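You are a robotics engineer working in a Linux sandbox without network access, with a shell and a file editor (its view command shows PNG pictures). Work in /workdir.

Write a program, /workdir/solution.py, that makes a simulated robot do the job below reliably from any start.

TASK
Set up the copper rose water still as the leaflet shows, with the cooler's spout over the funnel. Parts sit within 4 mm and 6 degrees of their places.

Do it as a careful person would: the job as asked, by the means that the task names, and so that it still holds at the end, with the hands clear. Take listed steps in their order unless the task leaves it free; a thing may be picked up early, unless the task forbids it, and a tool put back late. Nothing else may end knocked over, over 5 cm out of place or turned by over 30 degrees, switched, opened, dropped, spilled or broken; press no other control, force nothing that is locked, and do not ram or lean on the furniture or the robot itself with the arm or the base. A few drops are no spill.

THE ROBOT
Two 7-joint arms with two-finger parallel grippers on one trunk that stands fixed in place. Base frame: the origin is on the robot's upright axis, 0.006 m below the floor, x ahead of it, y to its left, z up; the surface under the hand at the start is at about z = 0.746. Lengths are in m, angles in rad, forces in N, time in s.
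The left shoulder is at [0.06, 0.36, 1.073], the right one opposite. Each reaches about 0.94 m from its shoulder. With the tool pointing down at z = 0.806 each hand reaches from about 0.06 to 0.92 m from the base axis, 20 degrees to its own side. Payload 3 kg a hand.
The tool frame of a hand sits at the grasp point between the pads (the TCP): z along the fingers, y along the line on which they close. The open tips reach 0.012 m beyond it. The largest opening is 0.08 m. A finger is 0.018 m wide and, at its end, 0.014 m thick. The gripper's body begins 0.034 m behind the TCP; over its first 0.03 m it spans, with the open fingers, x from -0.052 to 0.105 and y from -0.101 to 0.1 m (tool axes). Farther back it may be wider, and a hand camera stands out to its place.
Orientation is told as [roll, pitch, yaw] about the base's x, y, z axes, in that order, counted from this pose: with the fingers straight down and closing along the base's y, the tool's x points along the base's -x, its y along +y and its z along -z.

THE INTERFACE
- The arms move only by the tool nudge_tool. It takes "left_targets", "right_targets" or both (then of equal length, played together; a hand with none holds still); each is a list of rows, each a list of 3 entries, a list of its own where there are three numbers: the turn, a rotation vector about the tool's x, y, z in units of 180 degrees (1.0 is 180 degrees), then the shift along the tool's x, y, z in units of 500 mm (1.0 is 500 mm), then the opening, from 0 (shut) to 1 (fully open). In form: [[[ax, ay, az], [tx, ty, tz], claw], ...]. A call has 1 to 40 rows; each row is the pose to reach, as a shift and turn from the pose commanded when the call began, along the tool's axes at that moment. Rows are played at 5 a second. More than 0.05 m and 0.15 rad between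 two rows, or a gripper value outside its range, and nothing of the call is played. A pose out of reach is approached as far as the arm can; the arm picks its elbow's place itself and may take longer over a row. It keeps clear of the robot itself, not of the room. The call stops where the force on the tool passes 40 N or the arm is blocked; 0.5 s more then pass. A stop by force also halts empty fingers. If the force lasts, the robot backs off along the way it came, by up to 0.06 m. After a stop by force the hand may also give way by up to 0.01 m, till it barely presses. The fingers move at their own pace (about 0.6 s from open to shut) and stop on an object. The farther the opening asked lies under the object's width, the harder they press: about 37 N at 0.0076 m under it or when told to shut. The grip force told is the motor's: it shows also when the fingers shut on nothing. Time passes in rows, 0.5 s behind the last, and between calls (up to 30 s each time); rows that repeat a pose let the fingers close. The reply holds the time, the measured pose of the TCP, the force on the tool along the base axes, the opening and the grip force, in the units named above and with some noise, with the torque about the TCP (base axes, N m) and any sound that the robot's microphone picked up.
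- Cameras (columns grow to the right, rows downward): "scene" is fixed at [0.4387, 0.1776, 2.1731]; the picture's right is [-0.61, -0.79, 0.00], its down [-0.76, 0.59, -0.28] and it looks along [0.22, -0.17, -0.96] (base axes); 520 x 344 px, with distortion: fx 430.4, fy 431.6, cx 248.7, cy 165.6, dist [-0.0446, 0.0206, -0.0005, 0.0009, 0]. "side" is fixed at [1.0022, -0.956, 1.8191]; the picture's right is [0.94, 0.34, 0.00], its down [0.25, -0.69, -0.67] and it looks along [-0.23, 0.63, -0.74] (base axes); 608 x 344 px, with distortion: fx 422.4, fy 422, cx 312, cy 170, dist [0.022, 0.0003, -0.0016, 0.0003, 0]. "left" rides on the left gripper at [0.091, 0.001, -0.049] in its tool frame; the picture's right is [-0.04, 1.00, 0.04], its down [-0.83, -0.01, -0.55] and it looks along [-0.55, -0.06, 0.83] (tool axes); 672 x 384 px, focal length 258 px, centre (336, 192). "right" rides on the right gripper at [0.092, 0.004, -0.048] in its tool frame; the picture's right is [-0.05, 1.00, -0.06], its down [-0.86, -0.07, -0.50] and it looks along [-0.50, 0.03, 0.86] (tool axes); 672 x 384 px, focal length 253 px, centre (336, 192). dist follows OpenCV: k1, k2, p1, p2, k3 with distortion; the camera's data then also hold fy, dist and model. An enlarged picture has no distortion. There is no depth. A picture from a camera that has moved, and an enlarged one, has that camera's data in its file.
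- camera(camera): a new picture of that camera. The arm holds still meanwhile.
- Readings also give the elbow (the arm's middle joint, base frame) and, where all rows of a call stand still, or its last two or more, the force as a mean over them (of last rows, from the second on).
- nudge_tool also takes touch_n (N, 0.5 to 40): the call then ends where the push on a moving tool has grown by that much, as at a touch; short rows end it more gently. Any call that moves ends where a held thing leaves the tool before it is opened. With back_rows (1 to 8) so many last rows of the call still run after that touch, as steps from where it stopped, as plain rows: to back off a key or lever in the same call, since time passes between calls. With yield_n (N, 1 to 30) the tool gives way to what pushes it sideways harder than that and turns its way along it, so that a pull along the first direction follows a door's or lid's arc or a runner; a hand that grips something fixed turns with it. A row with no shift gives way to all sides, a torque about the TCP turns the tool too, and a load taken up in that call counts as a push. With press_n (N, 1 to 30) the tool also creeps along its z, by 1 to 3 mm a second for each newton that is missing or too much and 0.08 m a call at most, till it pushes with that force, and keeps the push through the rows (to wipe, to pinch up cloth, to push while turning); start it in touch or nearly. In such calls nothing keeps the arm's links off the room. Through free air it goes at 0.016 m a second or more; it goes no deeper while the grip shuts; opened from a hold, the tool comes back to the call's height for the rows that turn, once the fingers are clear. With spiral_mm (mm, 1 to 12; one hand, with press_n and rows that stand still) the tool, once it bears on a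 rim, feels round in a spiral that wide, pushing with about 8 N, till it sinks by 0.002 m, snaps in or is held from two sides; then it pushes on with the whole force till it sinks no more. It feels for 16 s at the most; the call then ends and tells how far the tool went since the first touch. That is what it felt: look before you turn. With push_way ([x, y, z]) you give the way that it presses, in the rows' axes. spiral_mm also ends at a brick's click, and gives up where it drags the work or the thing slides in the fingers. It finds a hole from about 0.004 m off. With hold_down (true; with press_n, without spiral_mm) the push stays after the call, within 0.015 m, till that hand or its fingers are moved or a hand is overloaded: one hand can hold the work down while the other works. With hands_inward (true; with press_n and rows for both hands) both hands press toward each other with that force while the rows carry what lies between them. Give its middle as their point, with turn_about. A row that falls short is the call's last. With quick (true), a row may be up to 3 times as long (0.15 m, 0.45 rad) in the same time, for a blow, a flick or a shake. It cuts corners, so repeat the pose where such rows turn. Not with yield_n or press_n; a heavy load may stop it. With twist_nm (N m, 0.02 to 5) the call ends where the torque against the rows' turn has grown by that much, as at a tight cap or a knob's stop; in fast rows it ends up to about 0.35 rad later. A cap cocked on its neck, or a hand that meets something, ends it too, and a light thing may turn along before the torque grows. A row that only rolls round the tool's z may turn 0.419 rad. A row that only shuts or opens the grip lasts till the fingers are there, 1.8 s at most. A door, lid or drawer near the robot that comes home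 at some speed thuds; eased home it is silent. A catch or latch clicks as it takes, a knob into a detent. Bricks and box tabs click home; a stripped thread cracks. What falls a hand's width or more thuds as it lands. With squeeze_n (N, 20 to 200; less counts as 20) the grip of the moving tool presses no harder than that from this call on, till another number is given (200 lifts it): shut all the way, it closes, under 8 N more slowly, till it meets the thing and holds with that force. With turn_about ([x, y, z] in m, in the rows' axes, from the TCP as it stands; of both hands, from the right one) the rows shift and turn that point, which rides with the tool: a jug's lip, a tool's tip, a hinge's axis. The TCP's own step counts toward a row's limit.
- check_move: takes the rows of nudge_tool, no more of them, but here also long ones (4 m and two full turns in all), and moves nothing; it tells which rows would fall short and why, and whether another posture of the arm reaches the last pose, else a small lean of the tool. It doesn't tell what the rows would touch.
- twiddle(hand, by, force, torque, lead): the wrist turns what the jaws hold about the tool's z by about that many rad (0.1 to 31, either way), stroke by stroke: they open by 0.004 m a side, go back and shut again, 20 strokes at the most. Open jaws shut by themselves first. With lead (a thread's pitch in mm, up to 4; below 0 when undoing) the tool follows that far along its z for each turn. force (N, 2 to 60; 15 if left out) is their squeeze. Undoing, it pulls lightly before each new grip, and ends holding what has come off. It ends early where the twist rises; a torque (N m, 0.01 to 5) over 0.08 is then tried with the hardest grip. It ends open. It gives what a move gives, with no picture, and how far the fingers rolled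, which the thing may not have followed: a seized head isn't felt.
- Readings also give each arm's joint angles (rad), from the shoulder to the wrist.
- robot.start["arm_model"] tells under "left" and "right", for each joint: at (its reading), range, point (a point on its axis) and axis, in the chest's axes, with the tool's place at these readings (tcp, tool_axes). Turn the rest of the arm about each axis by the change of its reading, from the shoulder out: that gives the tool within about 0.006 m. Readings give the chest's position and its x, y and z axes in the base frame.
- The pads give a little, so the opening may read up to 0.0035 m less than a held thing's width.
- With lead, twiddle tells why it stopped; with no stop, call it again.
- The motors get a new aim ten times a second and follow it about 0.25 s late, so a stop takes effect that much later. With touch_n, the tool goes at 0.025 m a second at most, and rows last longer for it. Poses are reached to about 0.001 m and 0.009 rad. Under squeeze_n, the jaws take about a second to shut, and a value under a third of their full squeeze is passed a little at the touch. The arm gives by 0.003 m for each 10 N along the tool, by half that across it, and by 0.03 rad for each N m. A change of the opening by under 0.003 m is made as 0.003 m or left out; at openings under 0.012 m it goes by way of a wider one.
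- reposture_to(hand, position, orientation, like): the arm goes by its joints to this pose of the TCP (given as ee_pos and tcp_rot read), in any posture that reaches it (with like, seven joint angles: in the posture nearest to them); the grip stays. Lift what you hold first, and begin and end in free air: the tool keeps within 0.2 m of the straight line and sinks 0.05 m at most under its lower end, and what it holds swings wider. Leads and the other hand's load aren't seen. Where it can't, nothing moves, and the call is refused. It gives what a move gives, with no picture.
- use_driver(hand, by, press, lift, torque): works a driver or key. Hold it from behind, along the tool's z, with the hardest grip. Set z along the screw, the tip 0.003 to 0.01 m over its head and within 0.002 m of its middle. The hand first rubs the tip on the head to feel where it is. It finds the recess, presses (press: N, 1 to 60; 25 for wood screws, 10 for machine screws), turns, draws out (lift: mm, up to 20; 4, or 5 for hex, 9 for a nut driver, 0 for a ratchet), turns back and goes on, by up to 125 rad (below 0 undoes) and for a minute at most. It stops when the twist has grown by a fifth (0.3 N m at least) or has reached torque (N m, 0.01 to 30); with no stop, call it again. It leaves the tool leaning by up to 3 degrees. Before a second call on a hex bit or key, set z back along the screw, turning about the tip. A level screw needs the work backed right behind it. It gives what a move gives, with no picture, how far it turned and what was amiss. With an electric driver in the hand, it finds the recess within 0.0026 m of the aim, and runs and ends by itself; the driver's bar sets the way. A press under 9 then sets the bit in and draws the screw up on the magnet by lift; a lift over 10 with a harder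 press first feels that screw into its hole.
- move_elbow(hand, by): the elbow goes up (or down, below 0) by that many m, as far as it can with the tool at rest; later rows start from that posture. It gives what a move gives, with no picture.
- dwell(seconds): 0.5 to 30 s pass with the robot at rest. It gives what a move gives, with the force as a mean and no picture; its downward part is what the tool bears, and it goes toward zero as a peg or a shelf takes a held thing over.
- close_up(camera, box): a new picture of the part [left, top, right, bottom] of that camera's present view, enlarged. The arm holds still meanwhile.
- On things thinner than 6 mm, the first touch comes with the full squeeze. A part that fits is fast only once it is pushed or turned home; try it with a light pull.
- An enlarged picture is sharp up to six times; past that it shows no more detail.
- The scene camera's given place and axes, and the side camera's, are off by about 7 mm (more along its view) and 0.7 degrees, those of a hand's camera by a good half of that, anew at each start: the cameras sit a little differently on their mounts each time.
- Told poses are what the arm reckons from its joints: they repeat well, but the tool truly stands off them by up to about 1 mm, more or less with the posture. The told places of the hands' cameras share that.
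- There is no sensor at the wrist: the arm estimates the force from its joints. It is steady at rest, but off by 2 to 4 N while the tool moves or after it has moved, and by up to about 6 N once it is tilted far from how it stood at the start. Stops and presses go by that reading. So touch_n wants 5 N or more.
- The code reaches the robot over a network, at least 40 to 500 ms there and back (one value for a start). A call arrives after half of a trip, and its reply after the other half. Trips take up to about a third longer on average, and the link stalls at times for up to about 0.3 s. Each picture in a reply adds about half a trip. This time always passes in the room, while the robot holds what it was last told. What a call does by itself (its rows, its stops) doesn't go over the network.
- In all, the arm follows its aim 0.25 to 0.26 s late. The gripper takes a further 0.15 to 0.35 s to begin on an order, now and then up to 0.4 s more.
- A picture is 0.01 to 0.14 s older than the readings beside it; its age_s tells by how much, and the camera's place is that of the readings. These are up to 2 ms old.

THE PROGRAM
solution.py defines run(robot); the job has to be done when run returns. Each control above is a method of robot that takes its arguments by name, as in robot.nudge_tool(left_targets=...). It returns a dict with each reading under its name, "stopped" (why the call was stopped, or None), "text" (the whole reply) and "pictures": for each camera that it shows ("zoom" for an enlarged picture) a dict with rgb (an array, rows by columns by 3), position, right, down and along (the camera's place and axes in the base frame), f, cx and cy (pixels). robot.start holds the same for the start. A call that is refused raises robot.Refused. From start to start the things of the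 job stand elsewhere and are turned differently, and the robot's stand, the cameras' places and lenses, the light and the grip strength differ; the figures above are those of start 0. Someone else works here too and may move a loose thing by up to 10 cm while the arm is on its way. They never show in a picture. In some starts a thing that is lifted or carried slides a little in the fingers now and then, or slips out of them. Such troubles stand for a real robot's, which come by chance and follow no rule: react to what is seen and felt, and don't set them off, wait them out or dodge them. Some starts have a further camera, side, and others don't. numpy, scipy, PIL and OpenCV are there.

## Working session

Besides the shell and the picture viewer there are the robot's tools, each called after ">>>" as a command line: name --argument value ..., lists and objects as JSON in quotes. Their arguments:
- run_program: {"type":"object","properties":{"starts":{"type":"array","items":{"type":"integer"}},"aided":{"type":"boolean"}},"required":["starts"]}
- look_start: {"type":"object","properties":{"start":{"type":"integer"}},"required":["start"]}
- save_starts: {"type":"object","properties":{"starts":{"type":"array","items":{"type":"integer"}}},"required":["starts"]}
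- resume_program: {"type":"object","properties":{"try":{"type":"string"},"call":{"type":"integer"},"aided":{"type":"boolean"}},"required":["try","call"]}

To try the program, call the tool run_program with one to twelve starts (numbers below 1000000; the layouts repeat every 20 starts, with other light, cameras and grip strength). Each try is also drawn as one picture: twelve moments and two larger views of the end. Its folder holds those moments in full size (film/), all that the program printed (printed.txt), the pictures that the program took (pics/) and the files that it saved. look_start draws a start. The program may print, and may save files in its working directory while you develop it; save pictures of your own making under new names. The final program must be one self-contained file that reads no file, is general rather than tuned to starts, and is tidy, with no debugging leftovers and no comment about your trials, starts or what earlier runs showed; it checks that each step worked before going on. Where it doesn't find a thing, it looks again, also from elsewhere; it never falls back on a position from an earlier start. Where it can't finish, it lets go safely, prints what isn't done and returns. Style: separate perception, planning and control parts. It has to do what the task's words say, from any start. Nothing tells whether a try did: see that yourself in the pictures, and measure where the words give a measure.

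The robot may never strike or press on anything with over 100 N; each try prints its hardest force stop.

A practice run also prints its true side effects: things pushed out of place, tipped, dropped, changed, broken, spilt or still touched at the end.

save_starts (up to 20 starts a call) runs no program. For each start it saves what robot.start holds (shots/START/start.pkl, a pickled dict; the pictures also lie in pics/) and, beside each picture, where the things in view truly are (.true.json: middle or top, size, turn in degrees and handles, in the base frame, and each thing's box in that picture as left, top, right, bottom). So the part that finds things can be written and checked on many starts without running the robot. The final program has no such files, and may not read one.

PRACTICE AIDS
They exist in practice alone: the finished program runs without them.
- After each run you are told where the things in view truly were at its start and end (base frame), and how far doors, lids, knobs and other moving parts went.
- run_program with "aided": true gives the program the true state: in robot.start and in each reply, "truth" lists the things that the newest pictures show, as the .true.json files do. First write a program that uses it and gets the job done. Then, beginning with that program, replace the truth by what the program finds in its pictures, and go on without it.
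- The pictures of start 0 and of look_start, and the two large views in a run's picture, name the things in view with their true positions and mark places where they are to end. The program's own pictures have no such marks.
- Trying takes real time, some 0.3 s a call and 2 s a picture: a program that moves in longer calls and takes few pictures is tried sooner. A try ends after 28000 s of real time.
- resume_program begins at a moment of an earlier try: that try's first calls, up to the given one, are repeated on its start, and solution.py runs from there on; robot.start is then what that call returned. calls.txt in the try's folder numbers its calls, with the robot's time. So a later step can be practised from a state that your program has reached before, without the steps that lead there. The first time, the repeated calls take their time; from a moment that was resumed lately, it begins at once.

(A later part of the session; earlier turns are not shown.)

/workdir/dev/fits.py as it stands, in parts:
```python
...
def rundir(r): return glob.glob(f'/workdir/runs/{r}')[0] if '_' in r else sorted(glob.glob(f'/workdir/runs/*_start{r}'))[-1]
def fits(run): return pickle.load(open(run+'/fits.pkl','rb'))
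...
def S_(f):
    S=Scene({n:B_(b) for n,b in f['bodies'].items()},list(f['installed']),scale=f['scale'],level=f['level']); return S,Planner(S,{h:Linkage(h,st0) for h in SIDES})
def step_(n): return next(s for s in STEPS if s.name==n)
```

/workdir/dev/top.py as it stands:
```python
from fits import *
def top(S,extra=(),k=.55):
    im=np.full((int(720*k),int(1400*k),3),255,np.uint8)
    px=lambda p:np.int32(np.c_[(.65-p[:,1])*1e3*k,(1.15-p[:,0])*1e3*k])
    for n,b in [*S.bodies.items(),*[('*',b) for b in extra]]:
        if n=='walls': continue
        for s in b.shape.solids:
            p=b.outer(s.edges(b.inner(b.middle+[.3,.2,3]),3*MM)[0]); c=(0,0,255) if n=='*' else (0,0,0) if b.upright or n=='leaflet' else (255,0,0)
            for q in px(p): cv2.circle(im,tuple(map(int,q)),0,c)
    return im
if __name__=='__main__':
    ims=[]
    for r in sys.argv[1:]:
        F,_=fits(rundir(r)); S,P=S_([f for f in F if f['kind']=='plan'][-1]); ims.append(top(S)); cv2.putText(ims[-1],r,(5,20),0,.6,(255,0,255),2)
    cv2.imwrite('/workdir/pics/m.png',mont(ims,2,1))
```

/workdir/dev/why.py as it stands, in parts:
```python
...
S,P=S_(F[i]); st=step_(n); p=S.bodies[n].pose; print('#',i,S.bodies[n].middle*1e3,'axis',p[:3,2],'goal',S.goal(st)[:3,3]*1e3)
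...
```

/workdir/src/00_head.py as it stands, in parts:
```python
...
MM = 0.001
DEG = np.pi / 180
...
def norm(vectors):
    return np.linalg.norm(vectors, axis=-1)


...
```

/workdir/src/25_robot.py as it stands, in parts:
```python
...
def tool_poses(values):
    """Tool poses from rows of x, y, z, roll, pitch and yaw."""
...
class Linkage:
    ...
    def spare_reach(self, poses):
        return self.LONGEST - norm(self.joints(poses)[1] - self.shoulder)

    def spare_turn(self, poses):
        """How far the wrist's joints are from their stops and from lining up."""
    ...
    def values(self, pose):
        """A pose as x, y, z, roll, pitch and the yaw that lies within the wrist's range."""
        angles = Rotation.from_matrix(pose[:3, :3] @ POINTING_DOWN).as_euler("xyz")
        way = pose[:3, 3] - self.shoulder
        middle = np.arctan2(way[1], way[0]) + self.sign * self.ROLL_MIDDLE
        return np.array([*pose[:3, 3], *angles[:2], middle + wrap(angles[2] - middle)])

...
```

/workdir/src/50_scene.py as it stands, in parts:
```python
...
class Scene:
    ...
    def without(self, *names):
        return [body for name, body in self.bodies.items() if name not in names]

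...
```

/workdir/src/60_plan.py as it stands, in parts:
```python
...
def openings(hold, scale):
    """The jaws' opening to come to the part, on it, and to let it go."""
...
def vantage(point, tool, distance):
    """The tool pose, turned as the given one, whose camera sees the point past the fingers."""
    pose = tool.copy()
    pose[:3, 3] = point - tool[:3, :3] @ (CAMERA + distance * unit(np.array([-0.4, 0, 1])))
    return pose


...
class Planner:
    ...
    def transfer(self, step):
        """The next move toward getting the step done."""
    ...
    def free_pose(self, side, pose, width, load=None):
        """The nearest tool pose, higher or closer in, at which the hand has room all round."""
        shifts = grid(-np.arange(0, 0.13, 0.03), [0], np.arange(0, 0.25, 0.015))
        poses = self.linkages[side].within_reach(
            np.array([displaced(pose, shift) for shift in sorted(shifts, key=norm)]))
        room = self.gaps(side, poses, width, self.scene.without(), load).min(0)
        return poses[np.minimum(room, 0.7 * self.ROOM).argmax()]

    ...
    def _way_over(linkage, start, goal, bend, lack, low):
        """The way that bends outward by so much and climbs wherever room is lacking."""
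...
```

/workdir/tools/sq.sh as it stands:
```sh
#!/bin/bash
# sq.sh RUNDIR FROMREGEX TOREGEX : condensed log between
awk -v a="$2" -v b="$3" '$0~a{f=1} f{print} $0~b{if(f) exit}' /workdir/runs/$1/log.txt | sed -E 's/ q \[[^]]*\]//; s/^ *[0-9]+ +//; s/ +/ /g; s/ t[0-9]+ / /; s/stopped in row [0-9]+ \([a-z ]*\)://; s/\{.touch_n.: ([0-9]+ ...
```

```bash
cd /workdir/dev && cat > w5.py <<'EOF'
from fits import *
np.set_printoptions(precision=1,suppress=True,linewidth=200)
F,_=fits(rundir('2000')); f=[f for f in F if f['kind']=='plan'][-1]; S,P=S_(f); st=step_(f['name'])
T=P.transfer(st); L=P.linkages[T.side]
b=S.bodies[st.name]
print(T.side,T.cost,L.values(b.pose@T.grip)*[1e3,1e3,1e3,1/DEG,1/DEG,1/DEG],L.values(T.release)*[1e3,1e3,1e3,1/DEG,1/DEG,1/DEG])
start=tool_poses([.7281,-.1637,.9734,0,42*DEG,-175.7*DEG])[0]
goal=P.free_pose(T.side,vantage(b.middle,b.pose@T.grip,.18),.08)
K=np.array([1e3,1e3,1e3,1/DEG,1/DEG,1/DEG])
print(L.values(goal)*K)
names=list(S.bodies)+['arm']; obs=S.without()
print(len(obs),len(names))
ends=P.gaps(T.side,np.array([start,goal]),.08,obs)
for n,e in zip(names,ends):
    if e.min()<.03: print(n,e*1e3)
def lack(poses,full=False):
    need = np.min([gap[:, None] + 0.25 * norm(poses[:, :3, 3] - end[:3, 3]) - 8 * MM for gap, end in zip(ends.T, (start, goal))], 0)
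    gaps = P.gaps(T.side, poses, .08, obs)
    l=np.minimum(need, P.ROOM) - gaps
    return l if full else np.max(l, 0, initial=0)
for bend in (0,-.08,-.16,-.24):
    ps=P._way_over(L,start,goal,bend,lack,False); l=lack(ps,True); i,j=np.unravel_index(l.argmax(),l.shape)
    print(bend,names[i],j,len(ps),l.max()*1e3,L.values(ps[j])*K)
for n,b in S.bodies.items(): print(n,b.middle*1e3)
EOF
python w5.py; python top.py 2000; sed -n 1,200p ../src/50_scene.py
```

```text
left 5.537926395857843 [745.8 323.1 826.7   0.   42.   60. ] [ 810.8 -122.8  955.2    0.    42.  -175.8]
[673.3 405.3 858.    0.   42.   60. ]
24 25
walls [429.9 -27.7]
0 walls 38 43 20.846914166224813 [673.3 405.3 973.4   0.   42.   60. ]
-0.08 walls 38 43 20.846914166224813 [673.3 405.3 973.4   0.   42.   60. ]
-0.16 walls 38 43 20.846914166224813 [673.3 405.3 973.4   0.   42.   60. ]
-0.24 walls 38 43 20.846914166224813 [673.3 405.3 973.4   0.   42.   60. ]
table [ 896.  -102.2  730.7]
walls [ 931.  -104.5 1245.7]
board [809.1 -72.  759.4]
leaflet [1063.8   -0.   873.7]
pipe rack [680.  134.7 773.5]
small parts rack [ 881.  -424.5  756.9]
coil [744.8 321.3 786.4]
leg rack [ 636.3 -422.5  757.6]
pipe [680.  134.7 797.5]
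thermometer [ 879.6 -491.5  765.1]
burner [805.   -2.9 786.3]
first leg [853.6   1.5 795.4]
second leg [776.   38.3 795.6]
third leg [782.7 -47.6 795.2]
ring [803.9  -2.1 833.4]
boiler [805.   -1.9 860.9]
sieve plate [805.3  -2.3 865.3]
column [804.6  -3.3 914.4]
petal sieve [805.2  -2.6 931.8]
dome [805.   -3.3 962.8]
phial [ 817.3 -181.7  797.3]
pillar [ 811.9 -123.   809.3]
funnel [ 817.9 -182.3  831.6]
cooler [ 812.8 -122.7  894.8]
# ======================================================================================
# Perception: where everything is
# ======================================================================================


@dataclass
class Scene:
    """The bodies on the table by name, and which of the parts are in place."""
    bodies: dict = field(default_factory=dict)
    installed: list = field(default_factory=list)
    doubted: set = field(default_factory=set)
    homes: dict = field(default_factory=dict)      # the poses in which things were first found
    last_seen: dict = field(default_factory=dict)  # where things were before they went missing
    scale: float = 1.0
    level: float = 0.0

    FOUND = 0.33
    FIXTURES = ("table", "walls", "leaflet")

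    def furnish(self, views, table, board):
        self.scale, self.level = board.scale, board.outer(BOARD.low)[2]
        table = table.at(displaced(table.pose, (self.level - table.origin[2]) * UP))
        self.bodies = {"table": table, "walls": Body(WALLS, table.pose), "board": board,
                       "leaflet": find_leaflet(views, table)}

    @property
    def undone(self):
        return [step for step in STEPS if step.name not in self.installed]

    def without(self, *names):
        return [body for name, body in self.bodies.items() if name not in names]

    def near(self, point, *but):
        """The things that stand near enough to hide some of what is at the point."""
        return [body for body in self.without(*but, *self.FIXTURES) if body.distance(point) < 0.16]

    def around(self, name):
        return self.near(self.bodies[name].middle, name)

    def could_rest(self, name, body):
        """Whether a part could be as the body is: in nothing but a slot, and borne on all sides."""
        points = body.filling
        slotted = ("board", *RACKS) if name in RACKED and tilt_of(body.pose) < 15 * DEG else ()
        gaps = np.min([np.maximum(other.distance(points), 0 if other_name in slotted else -1)
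                       for other_name, other in self.bodies.items()], 0)
        bearing = (points[gaps < 6 * MM] - points.mean(0)) @ unit(spread_over(1, 0.5)).T
        return gaps.min() > -2.5 * MM and bearing.max(0, initial=-1).min() > -5 * MM

    def standing(self, shape):
        return Body(shape, frame((0, 0, self.level - shape.low[2] * self.scale)), self.scale)

    def gone(self, views, share):
        """The things of which the views show less than that share of what they should."""
        names = []
        for name, body in self.bodies.items():
            if name not in self.FIXTURES:
                found, total = count_edges(views, body, spread_over(2 * MM, 2 * MM), 1.3 * MM,
                                           self.without(name, "table", "walls"))
                if total.min() > 20 + 5 * len(views) and found.max() < share * total.min():
                    names.append(name)
        return names

    def forget(self, name):
        if name in self.bodies:
            self.last_seen[name] = self.bodies.pop(name).middle
        self.installed = [other for other in self.installed if other != name]

    def take_stock(self, survey):
        """Finds the racks and the parts, standing as they are laid out."""
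        wanted = {step.name: step.shape for step in STEPS if step.name not in RACKED}
        wanted.update({**RACKS, "pipe rack": RACKED_PIPE})
        for name in sorted(wanted, key=lambda name: -np.prod(wanted[name].high - wanted[name].low)):
            self._find(survey, name, wanted[name])
        self._look_in_racks(survey.views)
        self.homes = {name: body.pose for name, body in self.bodies.items()}

    def update(self, survey):
        """Follows the board and the racks, and forgets the parts that are not where they were."""
        if "board" in self.gone(survey.views, 0.55):
            board = self.bodies["board"]
            turns = [board.turned(yaw * DEG * UP) for yaw in range(-30, 31, 2)]
            found = ranked(survey.views, turns, spread_over(0.1, 5 * MM), 5 * MM)[0][0]
            found, _ = fit_body(survey.views, found, (0.005, 0.005, 0), (0, 0, 0.03), 8 * MM)
            self.bodies.update(self.moved(["board", *self.installed], found.pose @ inverse(board.pose)))
        shifted = set(self.gone(survey.views, 0.5)) - {"board", *self.installed}
        for name in (shifted | self.doubted | set(self.gone(survey.views, 0.25))) - {"board"}:
            self.forget(name)
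        self.doubted.clear()
        for name in RACKS.keys() - self.bodies.keys():
            self._find(survey, name, RACKS[name])
            self._look_in_racks(survey.views)

    def leads(self, step, survey):
        """The places where a lost part may have come to rest, the likeliest first."""
        part, places = self.standing(step.shape), []
        copies = [copy.shifted(rise * UP) for copy in fallen_copies(part)
                  for rise in (0, -BOARD.low[2] * self.scale)]
        others = self.without("table", "walls")
        for guess, _ in survey.leads(copies, others, 300, near=self.last_seen.get(step.name)):
            if all(norm(guess.middle - place) > 0.04 for place in places):
                places.append(guess.middle)
        seats = [self.goal(step)] if self.hosts_ready(step) else []
        seats += [self.homes[step.name]] if step.name in RACKED and step.name in self.homes else []
        for body in map(part.at, seats):
            score = edge_scores(survey.views, body, spread_over(4 * MM, MM), MM, self.near(body.middle)).max()
            places.insert(0 if score > self.FOUND else 1, body.middle)
        return places

    def _find(self, survey, name, shape):
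        body, score = survey.find(self.standing(shape), self.without("table", "walls"))
        if score > self.FOUND:
            self.bodies[name] = body

    def _look_in_racks(self, views):
        if "pipe rack" in self.bodies:
            self.bodies["pipe rack"] = replace(self.bodies["pipe rack"], shape=PIPE_RACK)
        self._look_in_slots(views, "pipe rack", ["pipe"], PIPE, [(0, 0, 0)])
        self._look_in_slots(views, "leg rack", LEGS, LEG, LEG_SLOTS)
        for step in STEPS:
            if step.name in RACK_SLOTS:
                slots = np.array([(1, 1, 1), (-1, 1, 1)]) * RACK_SLOTS[step.name]
                self._look_in_slots(views, "small parts rack", [step.name], step.shape, slots)

    def _look_in_slots(self, views, rack_name, names, shape, slots):
        if rack_name not in self.bodies:
            return
        rack = self.bodies[rack_name]
        guesses = [replace(rack, shape=shape, pose=rack.pose @ frame(np.array(slot) * MM * rack.scale))
                   for slot in slots]
        scored = ranked(views, guesses, spread_over(6 * MM, MM), MM, self.near(rack.middle))
        found = [body for body, score in scored if score > self.FOUND
                 and all(norm(other.origin - body.origin) > 0.02 for other in self.without(rack_name))]
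        self.bodies.update(zip([name for name in names if name not in self.bodies], found))

    def refine(self, name, views, pivot=None, tilt=0.01):
        """Measures a thing anew in close views; tells whether it was seen."""
        body, others = self.bodies[name], self.around(name)
        pivot = frame(body.middle if pivot is None else pivot)
        spread = (2 * MM, 2 * MM, 1.5 * MM), (tilt, tilt, 0.03 if shows_turn(body) else 0)
        guess = ranked(views, [body], spread_over(8 * MM, MM), MM, others)[0][0]
        starts = [guess] if norm(guess.origin - body.origin) < 2.5 * MM else [body, guess]
        body, quality = max((fit_body(views, find_spin(views, start, others), *spread, 3 * MM, others, pivot)
                             for start in starts), key=lambda fit: fit[1])
        if quality > SEEN:
            self.bodies[name] = body
        return quality > SEEN

    def resting_on(self, name):
        """The steps whose parts are in place on the named one or higher up, the topmost last."""
        names = {name}
        for step in STEPS:
            if step.name in self.installed and any(joint.host in names for joint in step.joints):
                names.add(step.name)
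                yield step

    def hosts_ready(self, step):
        return all(joint.host in ("board", *self.installed) for joint in step.joints)

    def mouths(self, step):
        """Where the step's part first meets each of its hosts."""
        return [self.bodies[joint.host].outer((joint.on_host + step.depth * UP) * MM)
                for joint in step.joints]

    def goal(self, step):
        """The pose in which the step's part belongs, going by where its hosts are."""
        on_hosts = np.array([self.bodies[joint.host].outer(np.array(joint.on_host) * MM)
                             for joint in step.joints])
        on_part = np.array([joint.on_part for joint in step.joints]) * MM * self.scale
        yaw = yaw_of(self.bodies["board"].pose)
        if len(step.joints) > 1:
            there, here = ((points - points.mean(0)) @ [1, 1j, 0] for points in (on_hosts, on_part))
            yaw = np.angle(there @ here.conj())
        return frame(on_hosts.mean(0), yaw) @ frame(-on_part.mean(0))

    def seated(self, step):
        """Whether the step's part is where it belongs."""
        part = self.bodies[step.name]
        turn = yaw_of(part.pose) - yaw_of(self.goal(step))
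        twist = wrap(turn, step.shape.period) if step.shape.period else 0
        ideal = part.at(self.goal(step) @ frame(yaw=turn - twist))
        return norm(part.middle - ideal.middle) < 3 * MM and max(tilt_of(part.pose), abs(twist)) < 4 * DEG

    def finished(self):
        """The scene as it will be with every part in its place."""
        scene = replace(self, bodies=dict(self.bodies))
        for step in STEPS:
            scene.bodies[step.name] = Body(step.shape, scene.goal(step), self.scale)
        return scene

    def moved(self, names, motion):
        """The named bodies after a common motion."""
        return {name: self.bodies[name].at(motion @ self.bodies[name].pose) for name in names}
```

```bash
cd /workdir && cat src/20_kit.py
```

```text
# ======================================================================================
# Models: the kit. All of it shares one scale, which is measured on the board.
# ======================================================================================

LEG_PLACES = [(52 * np.cos(a * DEG), 52 * np.sin(a * DEG)) for a in (90, 210, 330)]
PILLAR_X, PHIAL_X, SOCKET_X = 125, 188, 42

BOARD = Shape(
    Block((-75, -70, -22), (220, 70, 0), [(*p, 6) for p in LEG_PLACES] + [(PILLAR_X, 0, 10.1)]),
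    Lathe([(24.8, 0), (28.7, 0), (28.7, 7), (26.2, 7), (24.8, 5.6)]),
    Lathe([(17.8, 0), (21.7, 0), (21.7, 7), (19.2, 7), (17.8, 5.6)], (PHIAL_X, 0)), period=360)
BURNER = Shape(Lathe([(0, 0), (22, 0), (24, 2), (24, 20), (20, 24), (8, 24), (8, 32), (7, 33),
                      (3, 33), (3, 39.5), (0, 39.5)]), colour="brass")
LEG = Shape(Lathe([(0, 0), (4.7, 0), (5.9, 1.2), (5.9, 82), (4, 82), (4, 90), (2, 94), (0, 94)]),
            colour="dark")
RING = Shape(Lathe([(35.7, 0), (45.5, 0), (45.5, 9.8), (36.8, 9.8), (35.7, 8.7)]),
             lugs=[Lathe([(4.7, 0), (10, 0), (10, 9.8), (5.9, 9.8), (4.7, 8.6)], place)
                   for place in LEG_PLACES], colour="dark", period=120, lies=())
BOILER = Shape(Lathe([(0, 0), (31, 0), (35, 4), (35, 12), (42, 12), (44.7, 17.3), (44.7, 40),
                      (29.2, 59), (29.2, 71.8), (27, 71.8), (25.5, 70.3), (25.5, 59), (40, 40),
                      (40, 14), (31, 14), (31, 4), (0, 4)]), lies=(90, 116, 180))
PLATE = Shape(Lathe([(0, 0), (21.8, 0), (23.8, 2), (23.8, 10), (2.9, 10), (2.9, 56), (6.4, 56),
                     (6.4, 70), (4.4, 72), (0, 72)]), colour="brass", lies=(106,))
COLUMN = Shape(Lathe([(20.9, 0), (23.3, 0), (24.8, 1.5), (24.8, 12), (29.3, 12), (29.3, 50.5),
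                      (30, 52.5), (30, 55.5), (29.3, 57.5), (29.3, 62), (26.5, 62), (25.3, 60.8),
                      (25.3, 22), (18.8, 22), (18.8, 12), (20.9, 12)]), lies=(90, 180))
PETALS = Shape(Lathe([(0, 0), (22.2, 0), (24.2, 2), (24.2, 25), (22.7, 25), (22.7, 21.4),
                      (3, 21.4), (3, 38), (6.5, 38), (6.5, 52), (4.5, 54), (0, 54)]),
               colour="red", lies=(90, 123))
DOME = Shape(Lathe([(20.7, 0), (23.3, 0), (24.8, 1.5), (24.8, 12), (28.8, 12), (32.4, 25),
                    (30.2, 31.7), (10, 50), (10, 64), (7.4, 64), (5.4, 62), (5.4, 50), (0, 50),
                    (0, 42), (20.7, 31)]), lies=(72, 122))
PILLAR = Shape(Lathe([(0, 0), (8, 0), (10, 2), (10, 16), (19.9, 16), (19.9, 111), (18.9, 112),
                      (5, 112), (5, 120.5), (3.5, 122), (0, 122)]))
PHIAL = Shape(Lathe([(0, 0), (14.8, 0), (16.8, 2), (16.8, 43), (10, 52.5), (10, 62), (6.1, 62),
                     (6.1, 42), (0, 42)]), colour="blue")
FUNNEL = Shape(Lathe([(0, 0), (3.5, 0), (5, 1.5), (5, 13), (9, 13), (9, 16), (18.8, 28),
                      (18.8, 36), (15.7, 36), (5.4, 17), (0, 17)]), colour="other", lies=(62.5, 180))
COOLER = Shape(Lathe([(0, 0), (29.7, 0), (30.7, 1), (30.7, 75), (28, 75), (26.7, 73.7), (26.7, 16),
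                      (0, 16)]),
               lugs=[Tube([(29, 20.5), (59.5, 17.1), (62.6, 13.6), (62.6, 5)], 2.9)],
               period=360, lies=(90, -90, 180))
COIL = Shape(Lathe([(0, 0), (24.2, 0), (25.4, 3), (25.4, 47), (22.8, 49.1), (20.2, 47), (20.2, 2),
                    (7, 2), (7, 71), (10, 71), (10, 85), (7.4, 85), (5.4, 83), (5.4, 71), (0, 71)]),
             lies=(90, 112))
COIL_STEM = Shape(Lathe([(0, 52), (7, 52), (7, 71), (10, 71), (10, 85), (7.4, 85), (5.4, 83),
                         (5.4, 71), (0, 71)]))
THERMOMETER = Shape(Lathe([(0, 0), (1.4, 0), (2.4, 1), (2.4, 19), (15, 19), (15, 29), (14, 30), (13.2, 30),
                           (13.2, 30.4), (1.4, 30.4), (1.4, 30.5), (0, 30.5)]),
                    colour="other", lies=(57, 90, 180))
PIPE = Shape(Lathe([(0, 76), (6.9, 76), (6.9, 100.2), (4.4, 100.2), (2.9, 98.7), (2.9, 81), (0, 81)],
                   (SOCKET_X, 0)),
             *(Lathe([(0, z), (3.2, z), (4.7, z + 1.5), (4.7, z + 20.5), (0, z + 20.5)], (x, 0))
               for x, z in ((0, 40.3), (PILLAR_X, 0))),
             Tube([(0, 61), (0, 75.5), (3.3, 81.2), (11.1, 83), (116.3, 52.6), (122.5, 47.2),
                   (PILLAR_X, 40.4), (PILLAR_X, 20.5)], 4.75), period=360, lies=(88, -88))

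LEG_RACK = Shape(Block((-65, -25, 0), (65, 25, 25)), period=180)
SMALL_PARTS_RACK = Shape(Block((-100, -30, 0), (100, 30, 23.5)), period=180)
PIPE_RACK = Shape(Block((-22.5, -30, -4), (147.5, 30, 14)), Block((-17, -17, 14), (17, 17, 54)),
                  period=360)
RACKED_PIPE = Shape(*PIPE.solids, *PIPE_RACK.solids, period=360)
LEAFLET = Shape(Block((4, -193, -4), (288, 193, 0)), Block((12, -186, -1), (93, 186, 0)),
                Block((173, -186, -1), (254, 186, 0)))
LEAFLET_LEAN = 61 * DEG
TABLE = Shape(Block((0, -600, -30), (700, 600, 0)))
WALLS = Shape(Block((-130, 670, 0), (800, 900, 1000)), Block((700, -900, 0), (900, 900, 1000)))


@dataclass(frozen=True)
class Joint:
    """A point of a part that belongs on a point of its host."""
    host: str
    on_host: tuple
    on_part: tuple = (0, 0, 0)


def all_round(x=0):
    return tuple((x, 0, yaw) for yaw in range(0, 360, 10))


def round_ring(radius, angles, yaws):
    return tuple((radius * np.cos(angle * DEG), radius * np.sin(angle * DEG), angle + yaw)
                 for angle in angles for yaw in yaws)


@dataclass(frozen=True)
class Hold:
    """A way to grip a part, with the jaws closing level."""
    width: float
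    limit: float                 # how far down the part the fingertips may come
    places: tuple = all_round()  # x and y on the part, and the tool's yaw in degrees
    gape: float = 18             # by how much the jaws part from it to come to it
    play: float = 10             # and to let it go
    from_inside: bool = False
    spare: bool = False          # for a fallen part; then they come no higher than that limit
    cost: float = 0


def spare_holds(width, *limits, x=0):
    return [Hold(width, limit, all_round(x), spare=True, cost=5) for limit in limits]


@dataclass(frozen=True)
class Step:
    """A part and how it is put in place."""
    name: str
    shape: Shape
    joints: list
    depth: float              # how far it goes into or over its hosts
    holds: list
    standing_cost: float = 3  # how unwelcome it is to stand it on the table for a new grip
    fall: float = 0           # how far over its seat it is let go, where the fingers can't follow
    showing: Shape = None     # what shows of it in its seat, where that is little


LEGS = ("first leg", "second leg", "third leg")
STEPS = (
    Step("burner", BURNER, [Joint("board", (0, 0, 0))], 7, [Hold(48, 8.5), Hold(16, 25, cost=2)]),
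    *(Step(name, LEG, [Joint("board", (*place, -18))], 18,
           [Hold(11.8, 57), Hold(11.8, 66, cost=1), *spare_holds(11.8, 20, 50)], standing_cost=9)
      for name, place in zip(LEGS, LEG_PLACES)),
    Step("ring", RING, [Joint(name, (0, 0, 82), (*place, 0)) for name, place in zip(LEGS, LEG_PLACES)],
         12, [Hold(71.4, 2, gape=16, from_inside=True),
              Hold(9.8, 2, round_ring(40.6, range(0, 360, 15), (-90, 90)), cost=1.5),
              Hold(20, 2, round_ring(56, (90, 210, 330), (-10, 0, 10, 170, 180, 190)), cost=3)]),
    Step("boiler", BOILER, [Joint("ring", (0, 0, -2.2))], 12, [Hold(58.4, 60)]),
    Step("sieve plate", PLATE, [Joint("boiler", (0, 0, 4))], 68,
         [Hold(12.8, 61, play=4), *spare_holds(47.6, 16)], fall=8),
    Step("column", COLUMN, [Joint("boiler", (0, 0, 59.8))], 12,
         [Hold(58.6, 34), Hold(58.6, 44, cost=1), *spare_holds(58.6, 28)]),
    Step("petal sieve", PETALS, [Joint("column", (0, 0, 22))], 40,
         [Hold(13, 42.5, play=5), Hold(48.4, 6, cost=12)]),
    Step("dome", DOME, [Joint("column", (0, 0, 50))], 12, [Hold(20, 51), Hold(64.8, 15, cost=12)]),
    Step("phial", PHIAL, [Joint("board", (PHIAL_X, 0, 0))], 7,
         [Hold(33.6, 29), Hold(20, 53, cost=2), *spare_holds(33.6, 26)]),
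    Step("pillar", PILLAR, [Joint("board", (PILLAR_X, 0, -16))], 16,
         [Hold(39.8, 92), *spare_holds(39.8, 40, 70, 100)], standing_cost=9),
    Step("funnel", FUNNEL, [Joint("phial", (0, 0, 49))], 13, [Hold(37.6, 23), *spare_holds(10, 12)],
         standing_cost=12),
    Step("cooler", COOLER, [Joint("pillar", (0, 0, 112))], 10, [Hold(61.4, 46), Hold(61.4, 55, cost=1)]),
    Step("coil", COIL, [Joint("cooler", (0, 0, 16))], 59, [Hold(20, 69), Hold(50.8, 24, cost=12)],
         showing=COIL_STEM),
    Step("pipe", PIPE, [Joint("dome", (0, 0, 50), (0, 0, 40)),
                        Joint("coil", (0, 0, 71), (PILLAR_X, 0, 0))],
         14, [Hold(13.8, 87, all_round(SOCKET_X)), Hold(9.4, 51, ((85, 0, 0), (85, 0, 180)), cost=3),
              *spare_holds(9.4, 64), *spare_holds(9.4, 28, x=PILLAR_X)], standing_cost=np.inf),
    Step("thermometer", THERMOMETER, [Joint("pipe", (SOCKET_X, 0, 82))], 19,
         [Hold(30, 21), *spare_holds(4.8, 16)], standing_cost=np.inf),
)
BOARD_STEP = Step("board", BOARD, [], 0, [Hold(57.4, 1.5), Hold(43.4, 1.5, all_round(PHIAL_X))])
RACKS = {"pipe rack": PIPE_RACK, "small parts rack": SMALL_PARTS_RACK, "leg rack": LEG_RACK}
RACK_SLOTS = {"pillar": (-65, 0, 7), "funnel": (5, 0, 11), "thermometer": (70, 0, 5)}
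LEG_SLOTS = ((-45, 0, 4), (0, 0, 4), (45, 0, 4))
RACKED = (*LEGS, *RACK_SLOTS, "pipe")
```

```bash
cd /workdir && cat src/40_search.py
```

```text
# ======================================================================================
# Perception: searching for things
# ======================================================================================


def count_edges(views, body, shifts, slack, others=()):
    """For each shift of the body, how many of its edge points show nearby, and how many should."""
    found, total = np.zeros(len(shifts)), np.zeros(len(shifts))
    step = norm(body.shape.high - body.shape.low) / 20
    for view in views:
        pixel = view.pixel_size(body.middle)
        if not view.shows(view.project(body.middle), -10 * step / pixel):
            continue
        points, _, normals, outline = view.trace(body, step, others)
        way = np.round(np.arctan2(normals[:, 1], normals[:, 0]) / np.pi * View.DIRECTIONS)
        rows, columns = view.lookup(shifts[:, None] + body.outer(points))
        response = view.response(int(2 ** np.clip(np.round(np.log2(slack / pixel)), 0, 3)))
        weight = view.unscreened[rows, columns] * np.where(outline, 1, 0.4)
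        found += np.sum(weight * response[way.astype(int) % View.DIRECTIONS, rows, columns], 1)
        total += weight.sum(1)
    return found / 255, total


def edge_scores(views, body, shifts, slack, others=()):
    found, total = count_edges(views, body, shifts, slack, others)
    return found / (total + 10)


def ranked(views, bodies, shifts, slack, others=()):
    """Each body at its best shift, with its score, the best first."""
    results = []
    for body in bodies:
        scores = edge_scores(views, body, shifts, slack, others)
        results.append((body.shifted(shifts[scores.argmax()]), scores.max()))
    return sorted(results, key=lambda result: -result[1])


def clarity_of(views, body, others=()):
    """The share of the body's edges that the pictures show just where it is."""
    return edge_scores(views, body, np.zeros((1, 3)), MM, others)[0]


def shows_turn(body):
    """Whether the body looks different when it is turned about the upright."""
    return bool(body.shape.period) or abs(body.pose[2, 2]) < 0.99


def turned_copies(body, step=10 * DEG):
    """The body in every turn about the upright through its middle that looks different."""
    period = body.shape.period if abs(body.pose[2, 2]) > 0.99 else 2 * np.pi
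    return [body.turned(yaw * UP) for yaw in np.arange(0, max(period, step) - 1e-6, step)]


def fallen_copies(body):
    """A standing body in every way that it may come to rest."""
    return [copy for tilt in (0, *body.shape.lies) for copy in turned_copies(body.tipped(tilt))]


def levelled(body):
    """A round body, spun about its axis till its x axis is level; any other as it is."""
    return body if body.shape.period else body.spun(np.arctan2(-body.pose[2, 0], body.pose[2, 1]))


def lug_evidence(views, body, others):
    """How many more edges show at the body's lugs than chance would put there."""
    found, total = count_edges(views, body.lugs, np.zeros((1, 3)), MM, (body, *others))
    return found[0] - 0.4 * total[0]


def find_spin(views, body, others):
    """The body, spun about its axis if the pictures clearly show its lugs elsewhere."""
    if not body.shape.lugs:
        return body
    copies = [body.spun(angle) for angle in np.arange(0, body.shape.period, 2.5 * DEG)]
    evidence = np.array([lug_evidence(views, copy, others) for copy in copies])
    return copies[evidence.argmax()] if evidence.max() > evidence[0] + 3 else body


def fit_freely(views, body, others):
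    """Fits a body that may be well off in place and lean; also gives the share of it found."""
    for angle, slack in ((12 * DEG, 4 * MM), (6 * DEG, 2 * MM), (3 * DEG, MM)):
        shifts, best = grid(*[np.arange(-2, 3) * slack] * 3), 0
        turns = angle * np.vstack([np.zeros(3), np.eye(3), -np.eye(3)])
        for _ in range(4):
            body, score = ranked(views, map(body.turned, turns), shifts, slack, others)[0]
            if score < best + 0.005:
                break
            best = score
    return fit_body(views, find_spin(views, body, others), [2 * MM] * 3, [0.03] * 3, 3 * MM, others)


def find_fallen(views, body, place, others, possible):
    """A body that stands, lies or leans near the place in a possible way, and the share of it found."""
    copies = [copy.shifted(place - copy.middle) for copy in fallen_copies(body)]
    shifts = grid(np.arange(-5, 6), np.arange(-5, 6), np.arange(-7, 8)) * 4 * MM
    guesses = []
    for guess, _ in ranked(views, copies, shifts, 4 * MM, others):
        if all(angle_between(guess.pose[:3, 2], other.pose[:3, 2]) > 25 * DEG for other in guesses):
            guesses.append(guess)
    on_table = body.shifted((place - body.middle) * (1 - UP))
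    on_table = ranked(views, turned_copies(on_table), spread_over(0.03, 2 * MM), 2 * MM, others)[0][0]
    fits = [fit_freely(views, guess, others) for guess in (on_table, *guesses[:4])]
    best = levelled(max(fits, key=lambda fit: fit[1])[0])
    fits.append(fit_freely(views, best.turned(np.pi * best.pose[:3, 0]), others))
    fits = [(levelled(found), quality) for found, quality in fits
            if possible(found) and (len(body.shape.lies) or found.pose[2, 2] > 0)]
    return max(fits, key=lambda fit: fit[1], default=(body, 0.0))


def find_in_hand(view, body, tool):
    """A held body that may have slid or swung between the pads, and the share of it found."""
    pivot = tool @ frame(PAD_MIDDLE * UP)
    pivot = frame(pivot[:3, 3], np.arctan2(-tool[0, 1], tool[1, 1]))
    swings = [body.at(pivot @ displaced(np.eye(4), 0, (0, angle * DEG, 0)) @ inverse(pivot) @ body.pose)
              for angle in (0, -3, 3, -6, 6, -10, 10, -15, 15)]
    slides = grid(np.arange(-4, 5), [0], np.arange(-40, 6)) * MM @ pivot[:3, :3].T
    guesses = [guess for guess, _ in ranked([view], swings, slides, MM)[:2]]
    turn = (0.006, 0.02, 0.02 if shows_turn(body) else 0)
    fits = [fit_body([view], guess, (MM, MM, MM), turn, 2 * MM, pivot=pivot) for guess in (body, *guesses)]
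    return max(fits, key=lambda fit: fit[1] + 0.02 * (fit is fits[0]))


def find_swivel(view, body, pivot):
    """A body that may have turned about the upright through the pivot."""
    turns = [body.at(frame(pivot, yaw * DEG) @ frame(-pivot) @ body.pose) for yaw in range(-28, 29)]
    return ranked([view], turns, spread_over(3 * MM, MM), 2 * MM)[0][0]


def find_table(views, height):
    guesses = [Body(TABLE, frame((0.52, -0.05, height), yaw * DEG)) for yaw in range(-16, 17, 2)]
    table = ranked(views, guesses, spread_over(0.18, 0.012), 10 * MM)[0][0]
    return fit_body(views, table, (0.01, 0.01, 0.005), (0, 0, 0.03), 20 * MM)


def find_leaflet(views, table):
    lean = displaced(np.eye(4), 0, (0, -LEAFLET_LEAN, 0))
    guesses = [Body(LEAFLET, table.pose @ frame((0.45, 0, 0), yaw * DEG) @ lean, 1.1)
               for yaw in range(-21, 22, 3)]
    places = grid(np.arange(-0.13, 0.13, 0.006), np.arange(-0.3, 0.3, 0.04), [0])
    pose = ranked(views, guesses, places, 5 * MM)[0][0].pose
    guesses = [Body(LEAFLET, pose, scale) for scale in np.arange(0.95, 1.35, 0.03)]
    places = grid(np.arange(-0.012, 0.013, 0.004), np.arange(-0.08, 0.08, 0.004), [0])
    return ranked(views, guesses, places, 3 * MM)[0][0]


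class Survey:
    """What wide views from several sides tell about the things on the table."""
    CELL, LAYER = 4 * MM, 8 * MM
    XS, YS = np.arange(0.38, 1.08, CELL), np.arange(-0.82, 0.76, CELL)
    COLOURS = ("warm", "brass", "blue", "dark", "red", "other")

    def __init__(self, views, table):
        self.views, self.table = views, table
        self.maps = [self._colour_map(view) for view in views]
        self._layers = {}

    def _colour_map(self, view):
        """How well each pixel fits each colour, taking the table's as neutral."""
        tones = np.log(view.smooth - 25) @ View.TONES
        samples = view.lookup(self.table.outer(spread_over(1, 0.02) * [0.2, 0.58, 0] + [0.22, 0, 0]))
        tones -= np.median(tones[samples][view.unscreened[samples] > 0], 0)
        light, vivid = tones[..., 0], np.hypot(tones[..., 1], tones[..., 2])
        hue = np.arctan2(tones[..., 2], tones[..., 1]) / DEG
        warm = ramp(vivid, 0.15, 0.3) * ramp(abs(hue - 55), 55, 40)
        brass = warm * ramp(hue, 45, 58)
        blue = ramp(vivid, 0.2, 0.4) * ramp(abs(hue + 122), 45, 30)
        dark = ramp(light, -0.3, -0.55) * ramp(vivid, 0.5, 0.35)
        busy = ramp(view.response(4).max(0) / 255, 0.3, 0.7)
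        other = busy * (1 - 0.5 * np.maximum(warm, blue))
        red = cv2.dilate(ramp(vivid, 0.4, 0.7) * ramp(abs(hue), 38, 28), np.ones((9, 9)))
        red = np.maximum(red, 0.7 * other)
        return np.dstack([warm, brass, blue, dark, red, other]).astype(np.float16)

    def layer(self, colour, height):
        """Over the table at one height: the share of the views that see the colour there."""
        level = int(max(height - self.table.origin[2], 0) / self.LAYER)
        if level not in self._layers:
            points = grid(self.XS, self.YS, [self.table.origin[2] + (level + 0.5) * self.LAYER])
            votes, count = np.zeros((len(points), len(self.COLOURS)), np.float32), 0.3
            for view, colours in zip(self.views, self.maps):
                pixels = view.lookup(points)
                seen = view.unscreened[pixels][:, None]
                votes, count = votes + colours[pixels] * seen, count + seen
            self._layers[level] = np.float16(votes / count).T.reshape(-1, len(self.XS), len(self.YS))
        return self._layers[level][self.COLOURS.index(colour)].astype(np.float32)

    def _relief(self, others):
        """Over each cell, how high the others stand; beyond the table there is no room at all."""
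        relief = np.full((len(self.XS), len(self.YS)), np.inf)
        for body in (self.table, *others):
            cells = (body.filling[:, 1::-1] - [self.YS[0], self.XS[0]]) / self.CELL
            cv2.fillConvexPoly(relief, cv2.convexHull(np.int32(cells + 0.5)),
                               np.percentile(body.filling[:, 2], 85))
        return relief

    def _likely_places(self, bodies, others, count, near):
        """Copies of the bodies where their colour is and the others are not."""
        relief, places = self._relief(others), []
        away = 0 if near is None else np.hypot(self.XS[:, None] - near[0], self.YS - near[1])
        for body in bodies:
            points = body.filling[:60] - body.middle * (1 - UP)
            share = np.mean([np.roll(self.layer(body.shape.colour, point[2]) * (relief < point[2]),
                                     -np.round(0.9 * point[:2] / self.CELL).astype(int), (0, 1))
                             for point in points], 0) * (1 - 0.3 * ramp(away, 0.05, 0.3))
            for i, j in np.argwhere((share == cv2.dilate(share, np.ones((9, 9)))) & (share > 0.25)):
                places.append((share[i, j], body, np.array([self.XS[i], self.YS[j], 0])))
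        chosen, taken = [], np.zeros((0, 3))
        for share, body, place in sorted(places, key=lambda place: -place[0]):
            if len(chosen) < count and np.sum(norm(taken - place) < 0.03) < min(count // 3, 25):
                chosen.append((body.shifted(place - body.middle * (1 - UP)), share))
                taken = np.vstack([taken, place])
        return chosen

    def leads(self, bodies, others, count, slack=3 * MM, near=None):
        """Copies of the bodies where colour and edges fit, with the colour's share; the best first."""
        results = []
        for guess, share in self._likely_places(bodies, others, count, near):
            (guess, score), = ranked(self.views, [guess], spread_over(15 * MM, slack), slack)
            results.append((guess, share, score * share))
        return [result[:2] for result in sorted(results, key=lambda result: -result[2])]

    def find(self, body, others=(), slack=3 * MM):
        """The body at the place and turn on the table that fit it best, and its score."""
        copies, fits = turned_copies(body), []
        for guess, share in self.leads(copies, others, 12 + len(copies), slack)[:3]:
            turn = (0, 0, 0.1 * (len(copies) > 1))
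            guess, _ = fit_body(self.views, guess, (0.005, 0.005, 0), turn, 2 * slack, others)
            fits.append((guess, share * clarity_of(self.views, guess, others)))
        body, score = max(fits, key=lambda fit: fit[1], default=(body, 0.0))
        return find_spin(self.views, body, others), score
```

```bash
cd /workdir && tools/sq.sh 024_start2011 '== burner' 'SETBACK' 2>&1 | grep -v '^mv' | head -30; cd dev; python top.py 2011 >/dev/null; cat why.py
```

```text
== burner left hold 1 cost 7.6 pitch,yaw [36. 0.] 
fit #2 board 2 q 0.90 d [ 0.5 -0.5 0.1] at [ 814.6 -112.8 745.7] tilt [0.2 0.1] yaw -119.0
fit #3 burner 1 q 0.93 d [-0. -0. -0.5] at [682.6 371.7 750.1] tilt [0. 0.] yaw 0.0
fit #4 burner 1 q 0.95 d [ 0. -0.4 -0.3] at [682.7 371.3 749.9] tilt [0. 0.] yaw 0.0
fit #5 burner 1 q 0.93 d [-0.2 0.3 0.1] at [682.5 371.6 749.9] tilt [0. 0.] yaw 0.0
load #6 q 0.93 rot [-0.1 -0.2 -0. ] foot [ 0. -0.9 -0.2] tilt [-0.2 0.1] 
SETBACK the burner can't be placed as it is held
from fits import *
# why.py START NAME [k]: which obstacles block taking / placing
F,T=fits(rundir(sys.argv[1])); n=sys.argv[2]; i=[i for i,f in enumerate(F) if f['kind']=='plan' and f['name']==n][int(sys.argv[3]) if len(sys.argv)>3 else -1]
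S,P=S_(F[i]); st=step_(n); p=S.bodies[n].pose; print('#',i,S.bodies[n].middle*1e3,'axis',p[:3,2],'goal',S.goal(st)[:3,3]*1e3)
k=54+6*round(tilt_of(p)/(6*DEG)); A=np.arange(-k,k+1,6)
for side in SIDES:
  for hold in st.holds:
    G=P._grips(hold,p,A*DEG); print(side,hold.width,'take',A[np.isfinite(P._grip_costs(side,st,hold,G,p).min(1))],'place',A[np.isfinite(P._grip_costs(side,st,hold,G,S.goal(st),True).min(1))])
print('near',{m:round(b.distance(S.bodies[n].filling).min()*1e3) for m,b in S.bodies.items() if m!=n and b.distance(S.bodies[n].filling).min()<.08})
print('stops',[(np.round(s[:2,3]*1e3),round(c,1)) for s,c in P._standing_stops(st)])
```

```bash
cd /workdir/dev && python why.py 2011 burner 0; cat > w6.py <<'EOF'
from fits import *
np.set_printoptions(precision=1,suppress=True,linewidth=200)
F,_=fits(rundir('2011')); f=[f for f in F if f['kind']=='plan'][0]; S,P=S_(f); st=step_(f['name'])
T=P.transfer(st); L=P.linkages[T.side]
K=np.array([1e3,1e3,1e3,1/DEG,1/DEG,1/DEG])
print(T.cost,L.values(T.release)*K, L.spare_reach(T.release[None])*1e3, L.spare_turn(T.release[None]))
g=P.gaps(T.side,T.release[None],openings(T.hold,S.scale)[2],S.without())
for n,e in zip(S.bodies,g):
    if e.min()<.03: print(n,e*1e3)
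EOF
python w6.py; grep -E '==' ../runs/024_start2011/log.txt | head -4
```

```text
# 1 [682.63 371.75 750.62] axis [0. 0. 1.] goal [847.35 -52.46 752.75]
left 48 take [-24 -18 -12  -6   0   6  12  18  24  30  36  42  48  54] place []
left 16 take [-30 -24 -18 -12  -6   0   6  12  18  24  30  36  42  48  54] place [-42 -36  36  42  48]
right 48 take [] place [-36 -30 -24 -18  18  24  30  36  42  48  54]
right 16 take [] place [-42 -36 -30 -24 -18  18  24  30  36  42  48  54]
near {'table': 1}
stops [(array([ 641., -122.]), np.float64(7.8)), (array([ 577., -199.]), np.float64(8.1)), (array([803., 290.]), np.float64(10.7)), (array([ 674., -625.]), np.float64(7.8)), (array([683., 296.]), np.float64(10.7)), (array([ 830., -333.]), np.float64(9.5))]
7.636485423200961 [ 845.8  -51.6  791.4    0.    36.  -209.1] [0.2] [0.1]
board [15.2]
boiler [19.8]
second leg [21.1]
 170 == burner left hold 1 cost 7.6 pitch,yaw [36.  0.] 
 254 == burner left hold 1 cost 8.7 pitch,yaw [ 42.  -29.9] 
 296 == first leg right hold 0 cost 6.1 pitch,yaw [ 30.  144.2] 
 342 == second leg right hold 0 cost 4.8 pitch,yaw [ 24.  -65.8] 
```

```bash
cd /workdir && cat tools/ed.py && cat src/00_head.py | sed -n 1,99p
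```

```text
import glob
def F(n): return glob.glob(f'/workdir/src/{n}_*.py')[0] if str(n).isdigit() else '/workdir/'+n
def sub(n,a,b,count=1):
    s=open(F(n)).read(); assert s.count(a)>=1 and (count==0 or s.count(a)==count),(n,a,s.count(a)); open(F(n),'w').write(s.replace(a,b))
def cut(n,a,b,new):
    """replace from the start of a up to (not including) b"""
    s=open(F(n)).read(); i=s.index(a); j=len(s) if b is None else s.index(b,i); open(F(n),'w').write(s[:i]+new+s[j:])
"""Builds the copper rose water still from its loose parts, in the leaflet's order.

The file has four parts: models of the things, perception, planning and control.
Lengths are in metres, except in the tables of dimensions, which are in millimetres.
A pose is a 4 x 4 matrix in the robot's base frame.
"""
import itertools
from collections import Counter, defaultdict
from contextlib import suppress
from dataclasses import dataclass, field, replace
from functools import cached_property, partial

import cv2
import numpy as np
from scipy import ndimage
from scipy.spatial.transform import Rotation

MM = 0.001
DEG = np.pi / 180
UP = np.array([0.0, 0.0, 1.0])


class Setback(Exception):
    """Something is not as the plan took it to be."""


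class NoWay(Setback):
    """A hand can't get through free air to where it is wanted."""


def frame(origin=(0, 0, 0), yaw=0.0):
    """The upright pose at origin, turned by yaw."""
    pose = np.eye(4)
    pose[:2, :2] = [[np.cos(yaw), -np.sin(yaw)], [np.sin(yaw), np.cos(yaw)]]
    pose[:3, 3] = origin
    return pose


def displaced(pose, shift, turn=None):
    """The pose shifted, and turned about its own origin, along the base axes."""
    pose = pose.copy()
    pose[:3, 3] += shift
    if turn is not None:
        pose[:3, :3] = Rotation.from_rotvec(turn).as_matrix() @ pose[:3, :3]
    return pose


def inverse(pose):
    return np.linalg.inv(pose)


def carry(pose, points):
    """Points given in a pose's frame, in the base frame."""
    return np.asarray(points) @ pose[:3, :3].T + pose[:3, 3]


def norm(vectors):
    return np.linalg.norm(vectors, axis=-1)


def unit(vectors):
    return vectors / (norm(vectors)[..., None] + 1e-12)


def angle_between(vectors, others):
    return np.arccos(np.clip(np.sum(unit(vectors) * unit(others), -1), -1, 1))


def wrap(angle, period=2 * np.pi):
    return (angle + period / 2) % period - period / 2


def yaw_of(pose):
    return np.arctan2(pose[1, 0], pose[0, 0])


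def tilt_of(pose):
    return np.arccos(np.clip(pose[2, 2], -1, 1))


def grid(*axes):
    """All combinations of the axes' values, one a row."""
    return np.stack(np.meshgrid(*axes, indexing="ij"), -1).reshape(-1, len(axes))


def ramp(value, zero, one):
    return np.clip((value - zero) / (one - zero), 0, 1)


def spread_over(reach, step):
    """Level shifts on a square grid round zero."""
    steps = np.arange(-round(reach / step), round(reach / step) + 1) * step
    return grid(steps, steps, [0.0])


def difference(pose, other):
    """The distance and the angle between two poses."""
    change = inverse(pose) @ other
    return norm(change[:3, 3]), Rotation.from_matrix(change[:3, :3]).magnitude()
```

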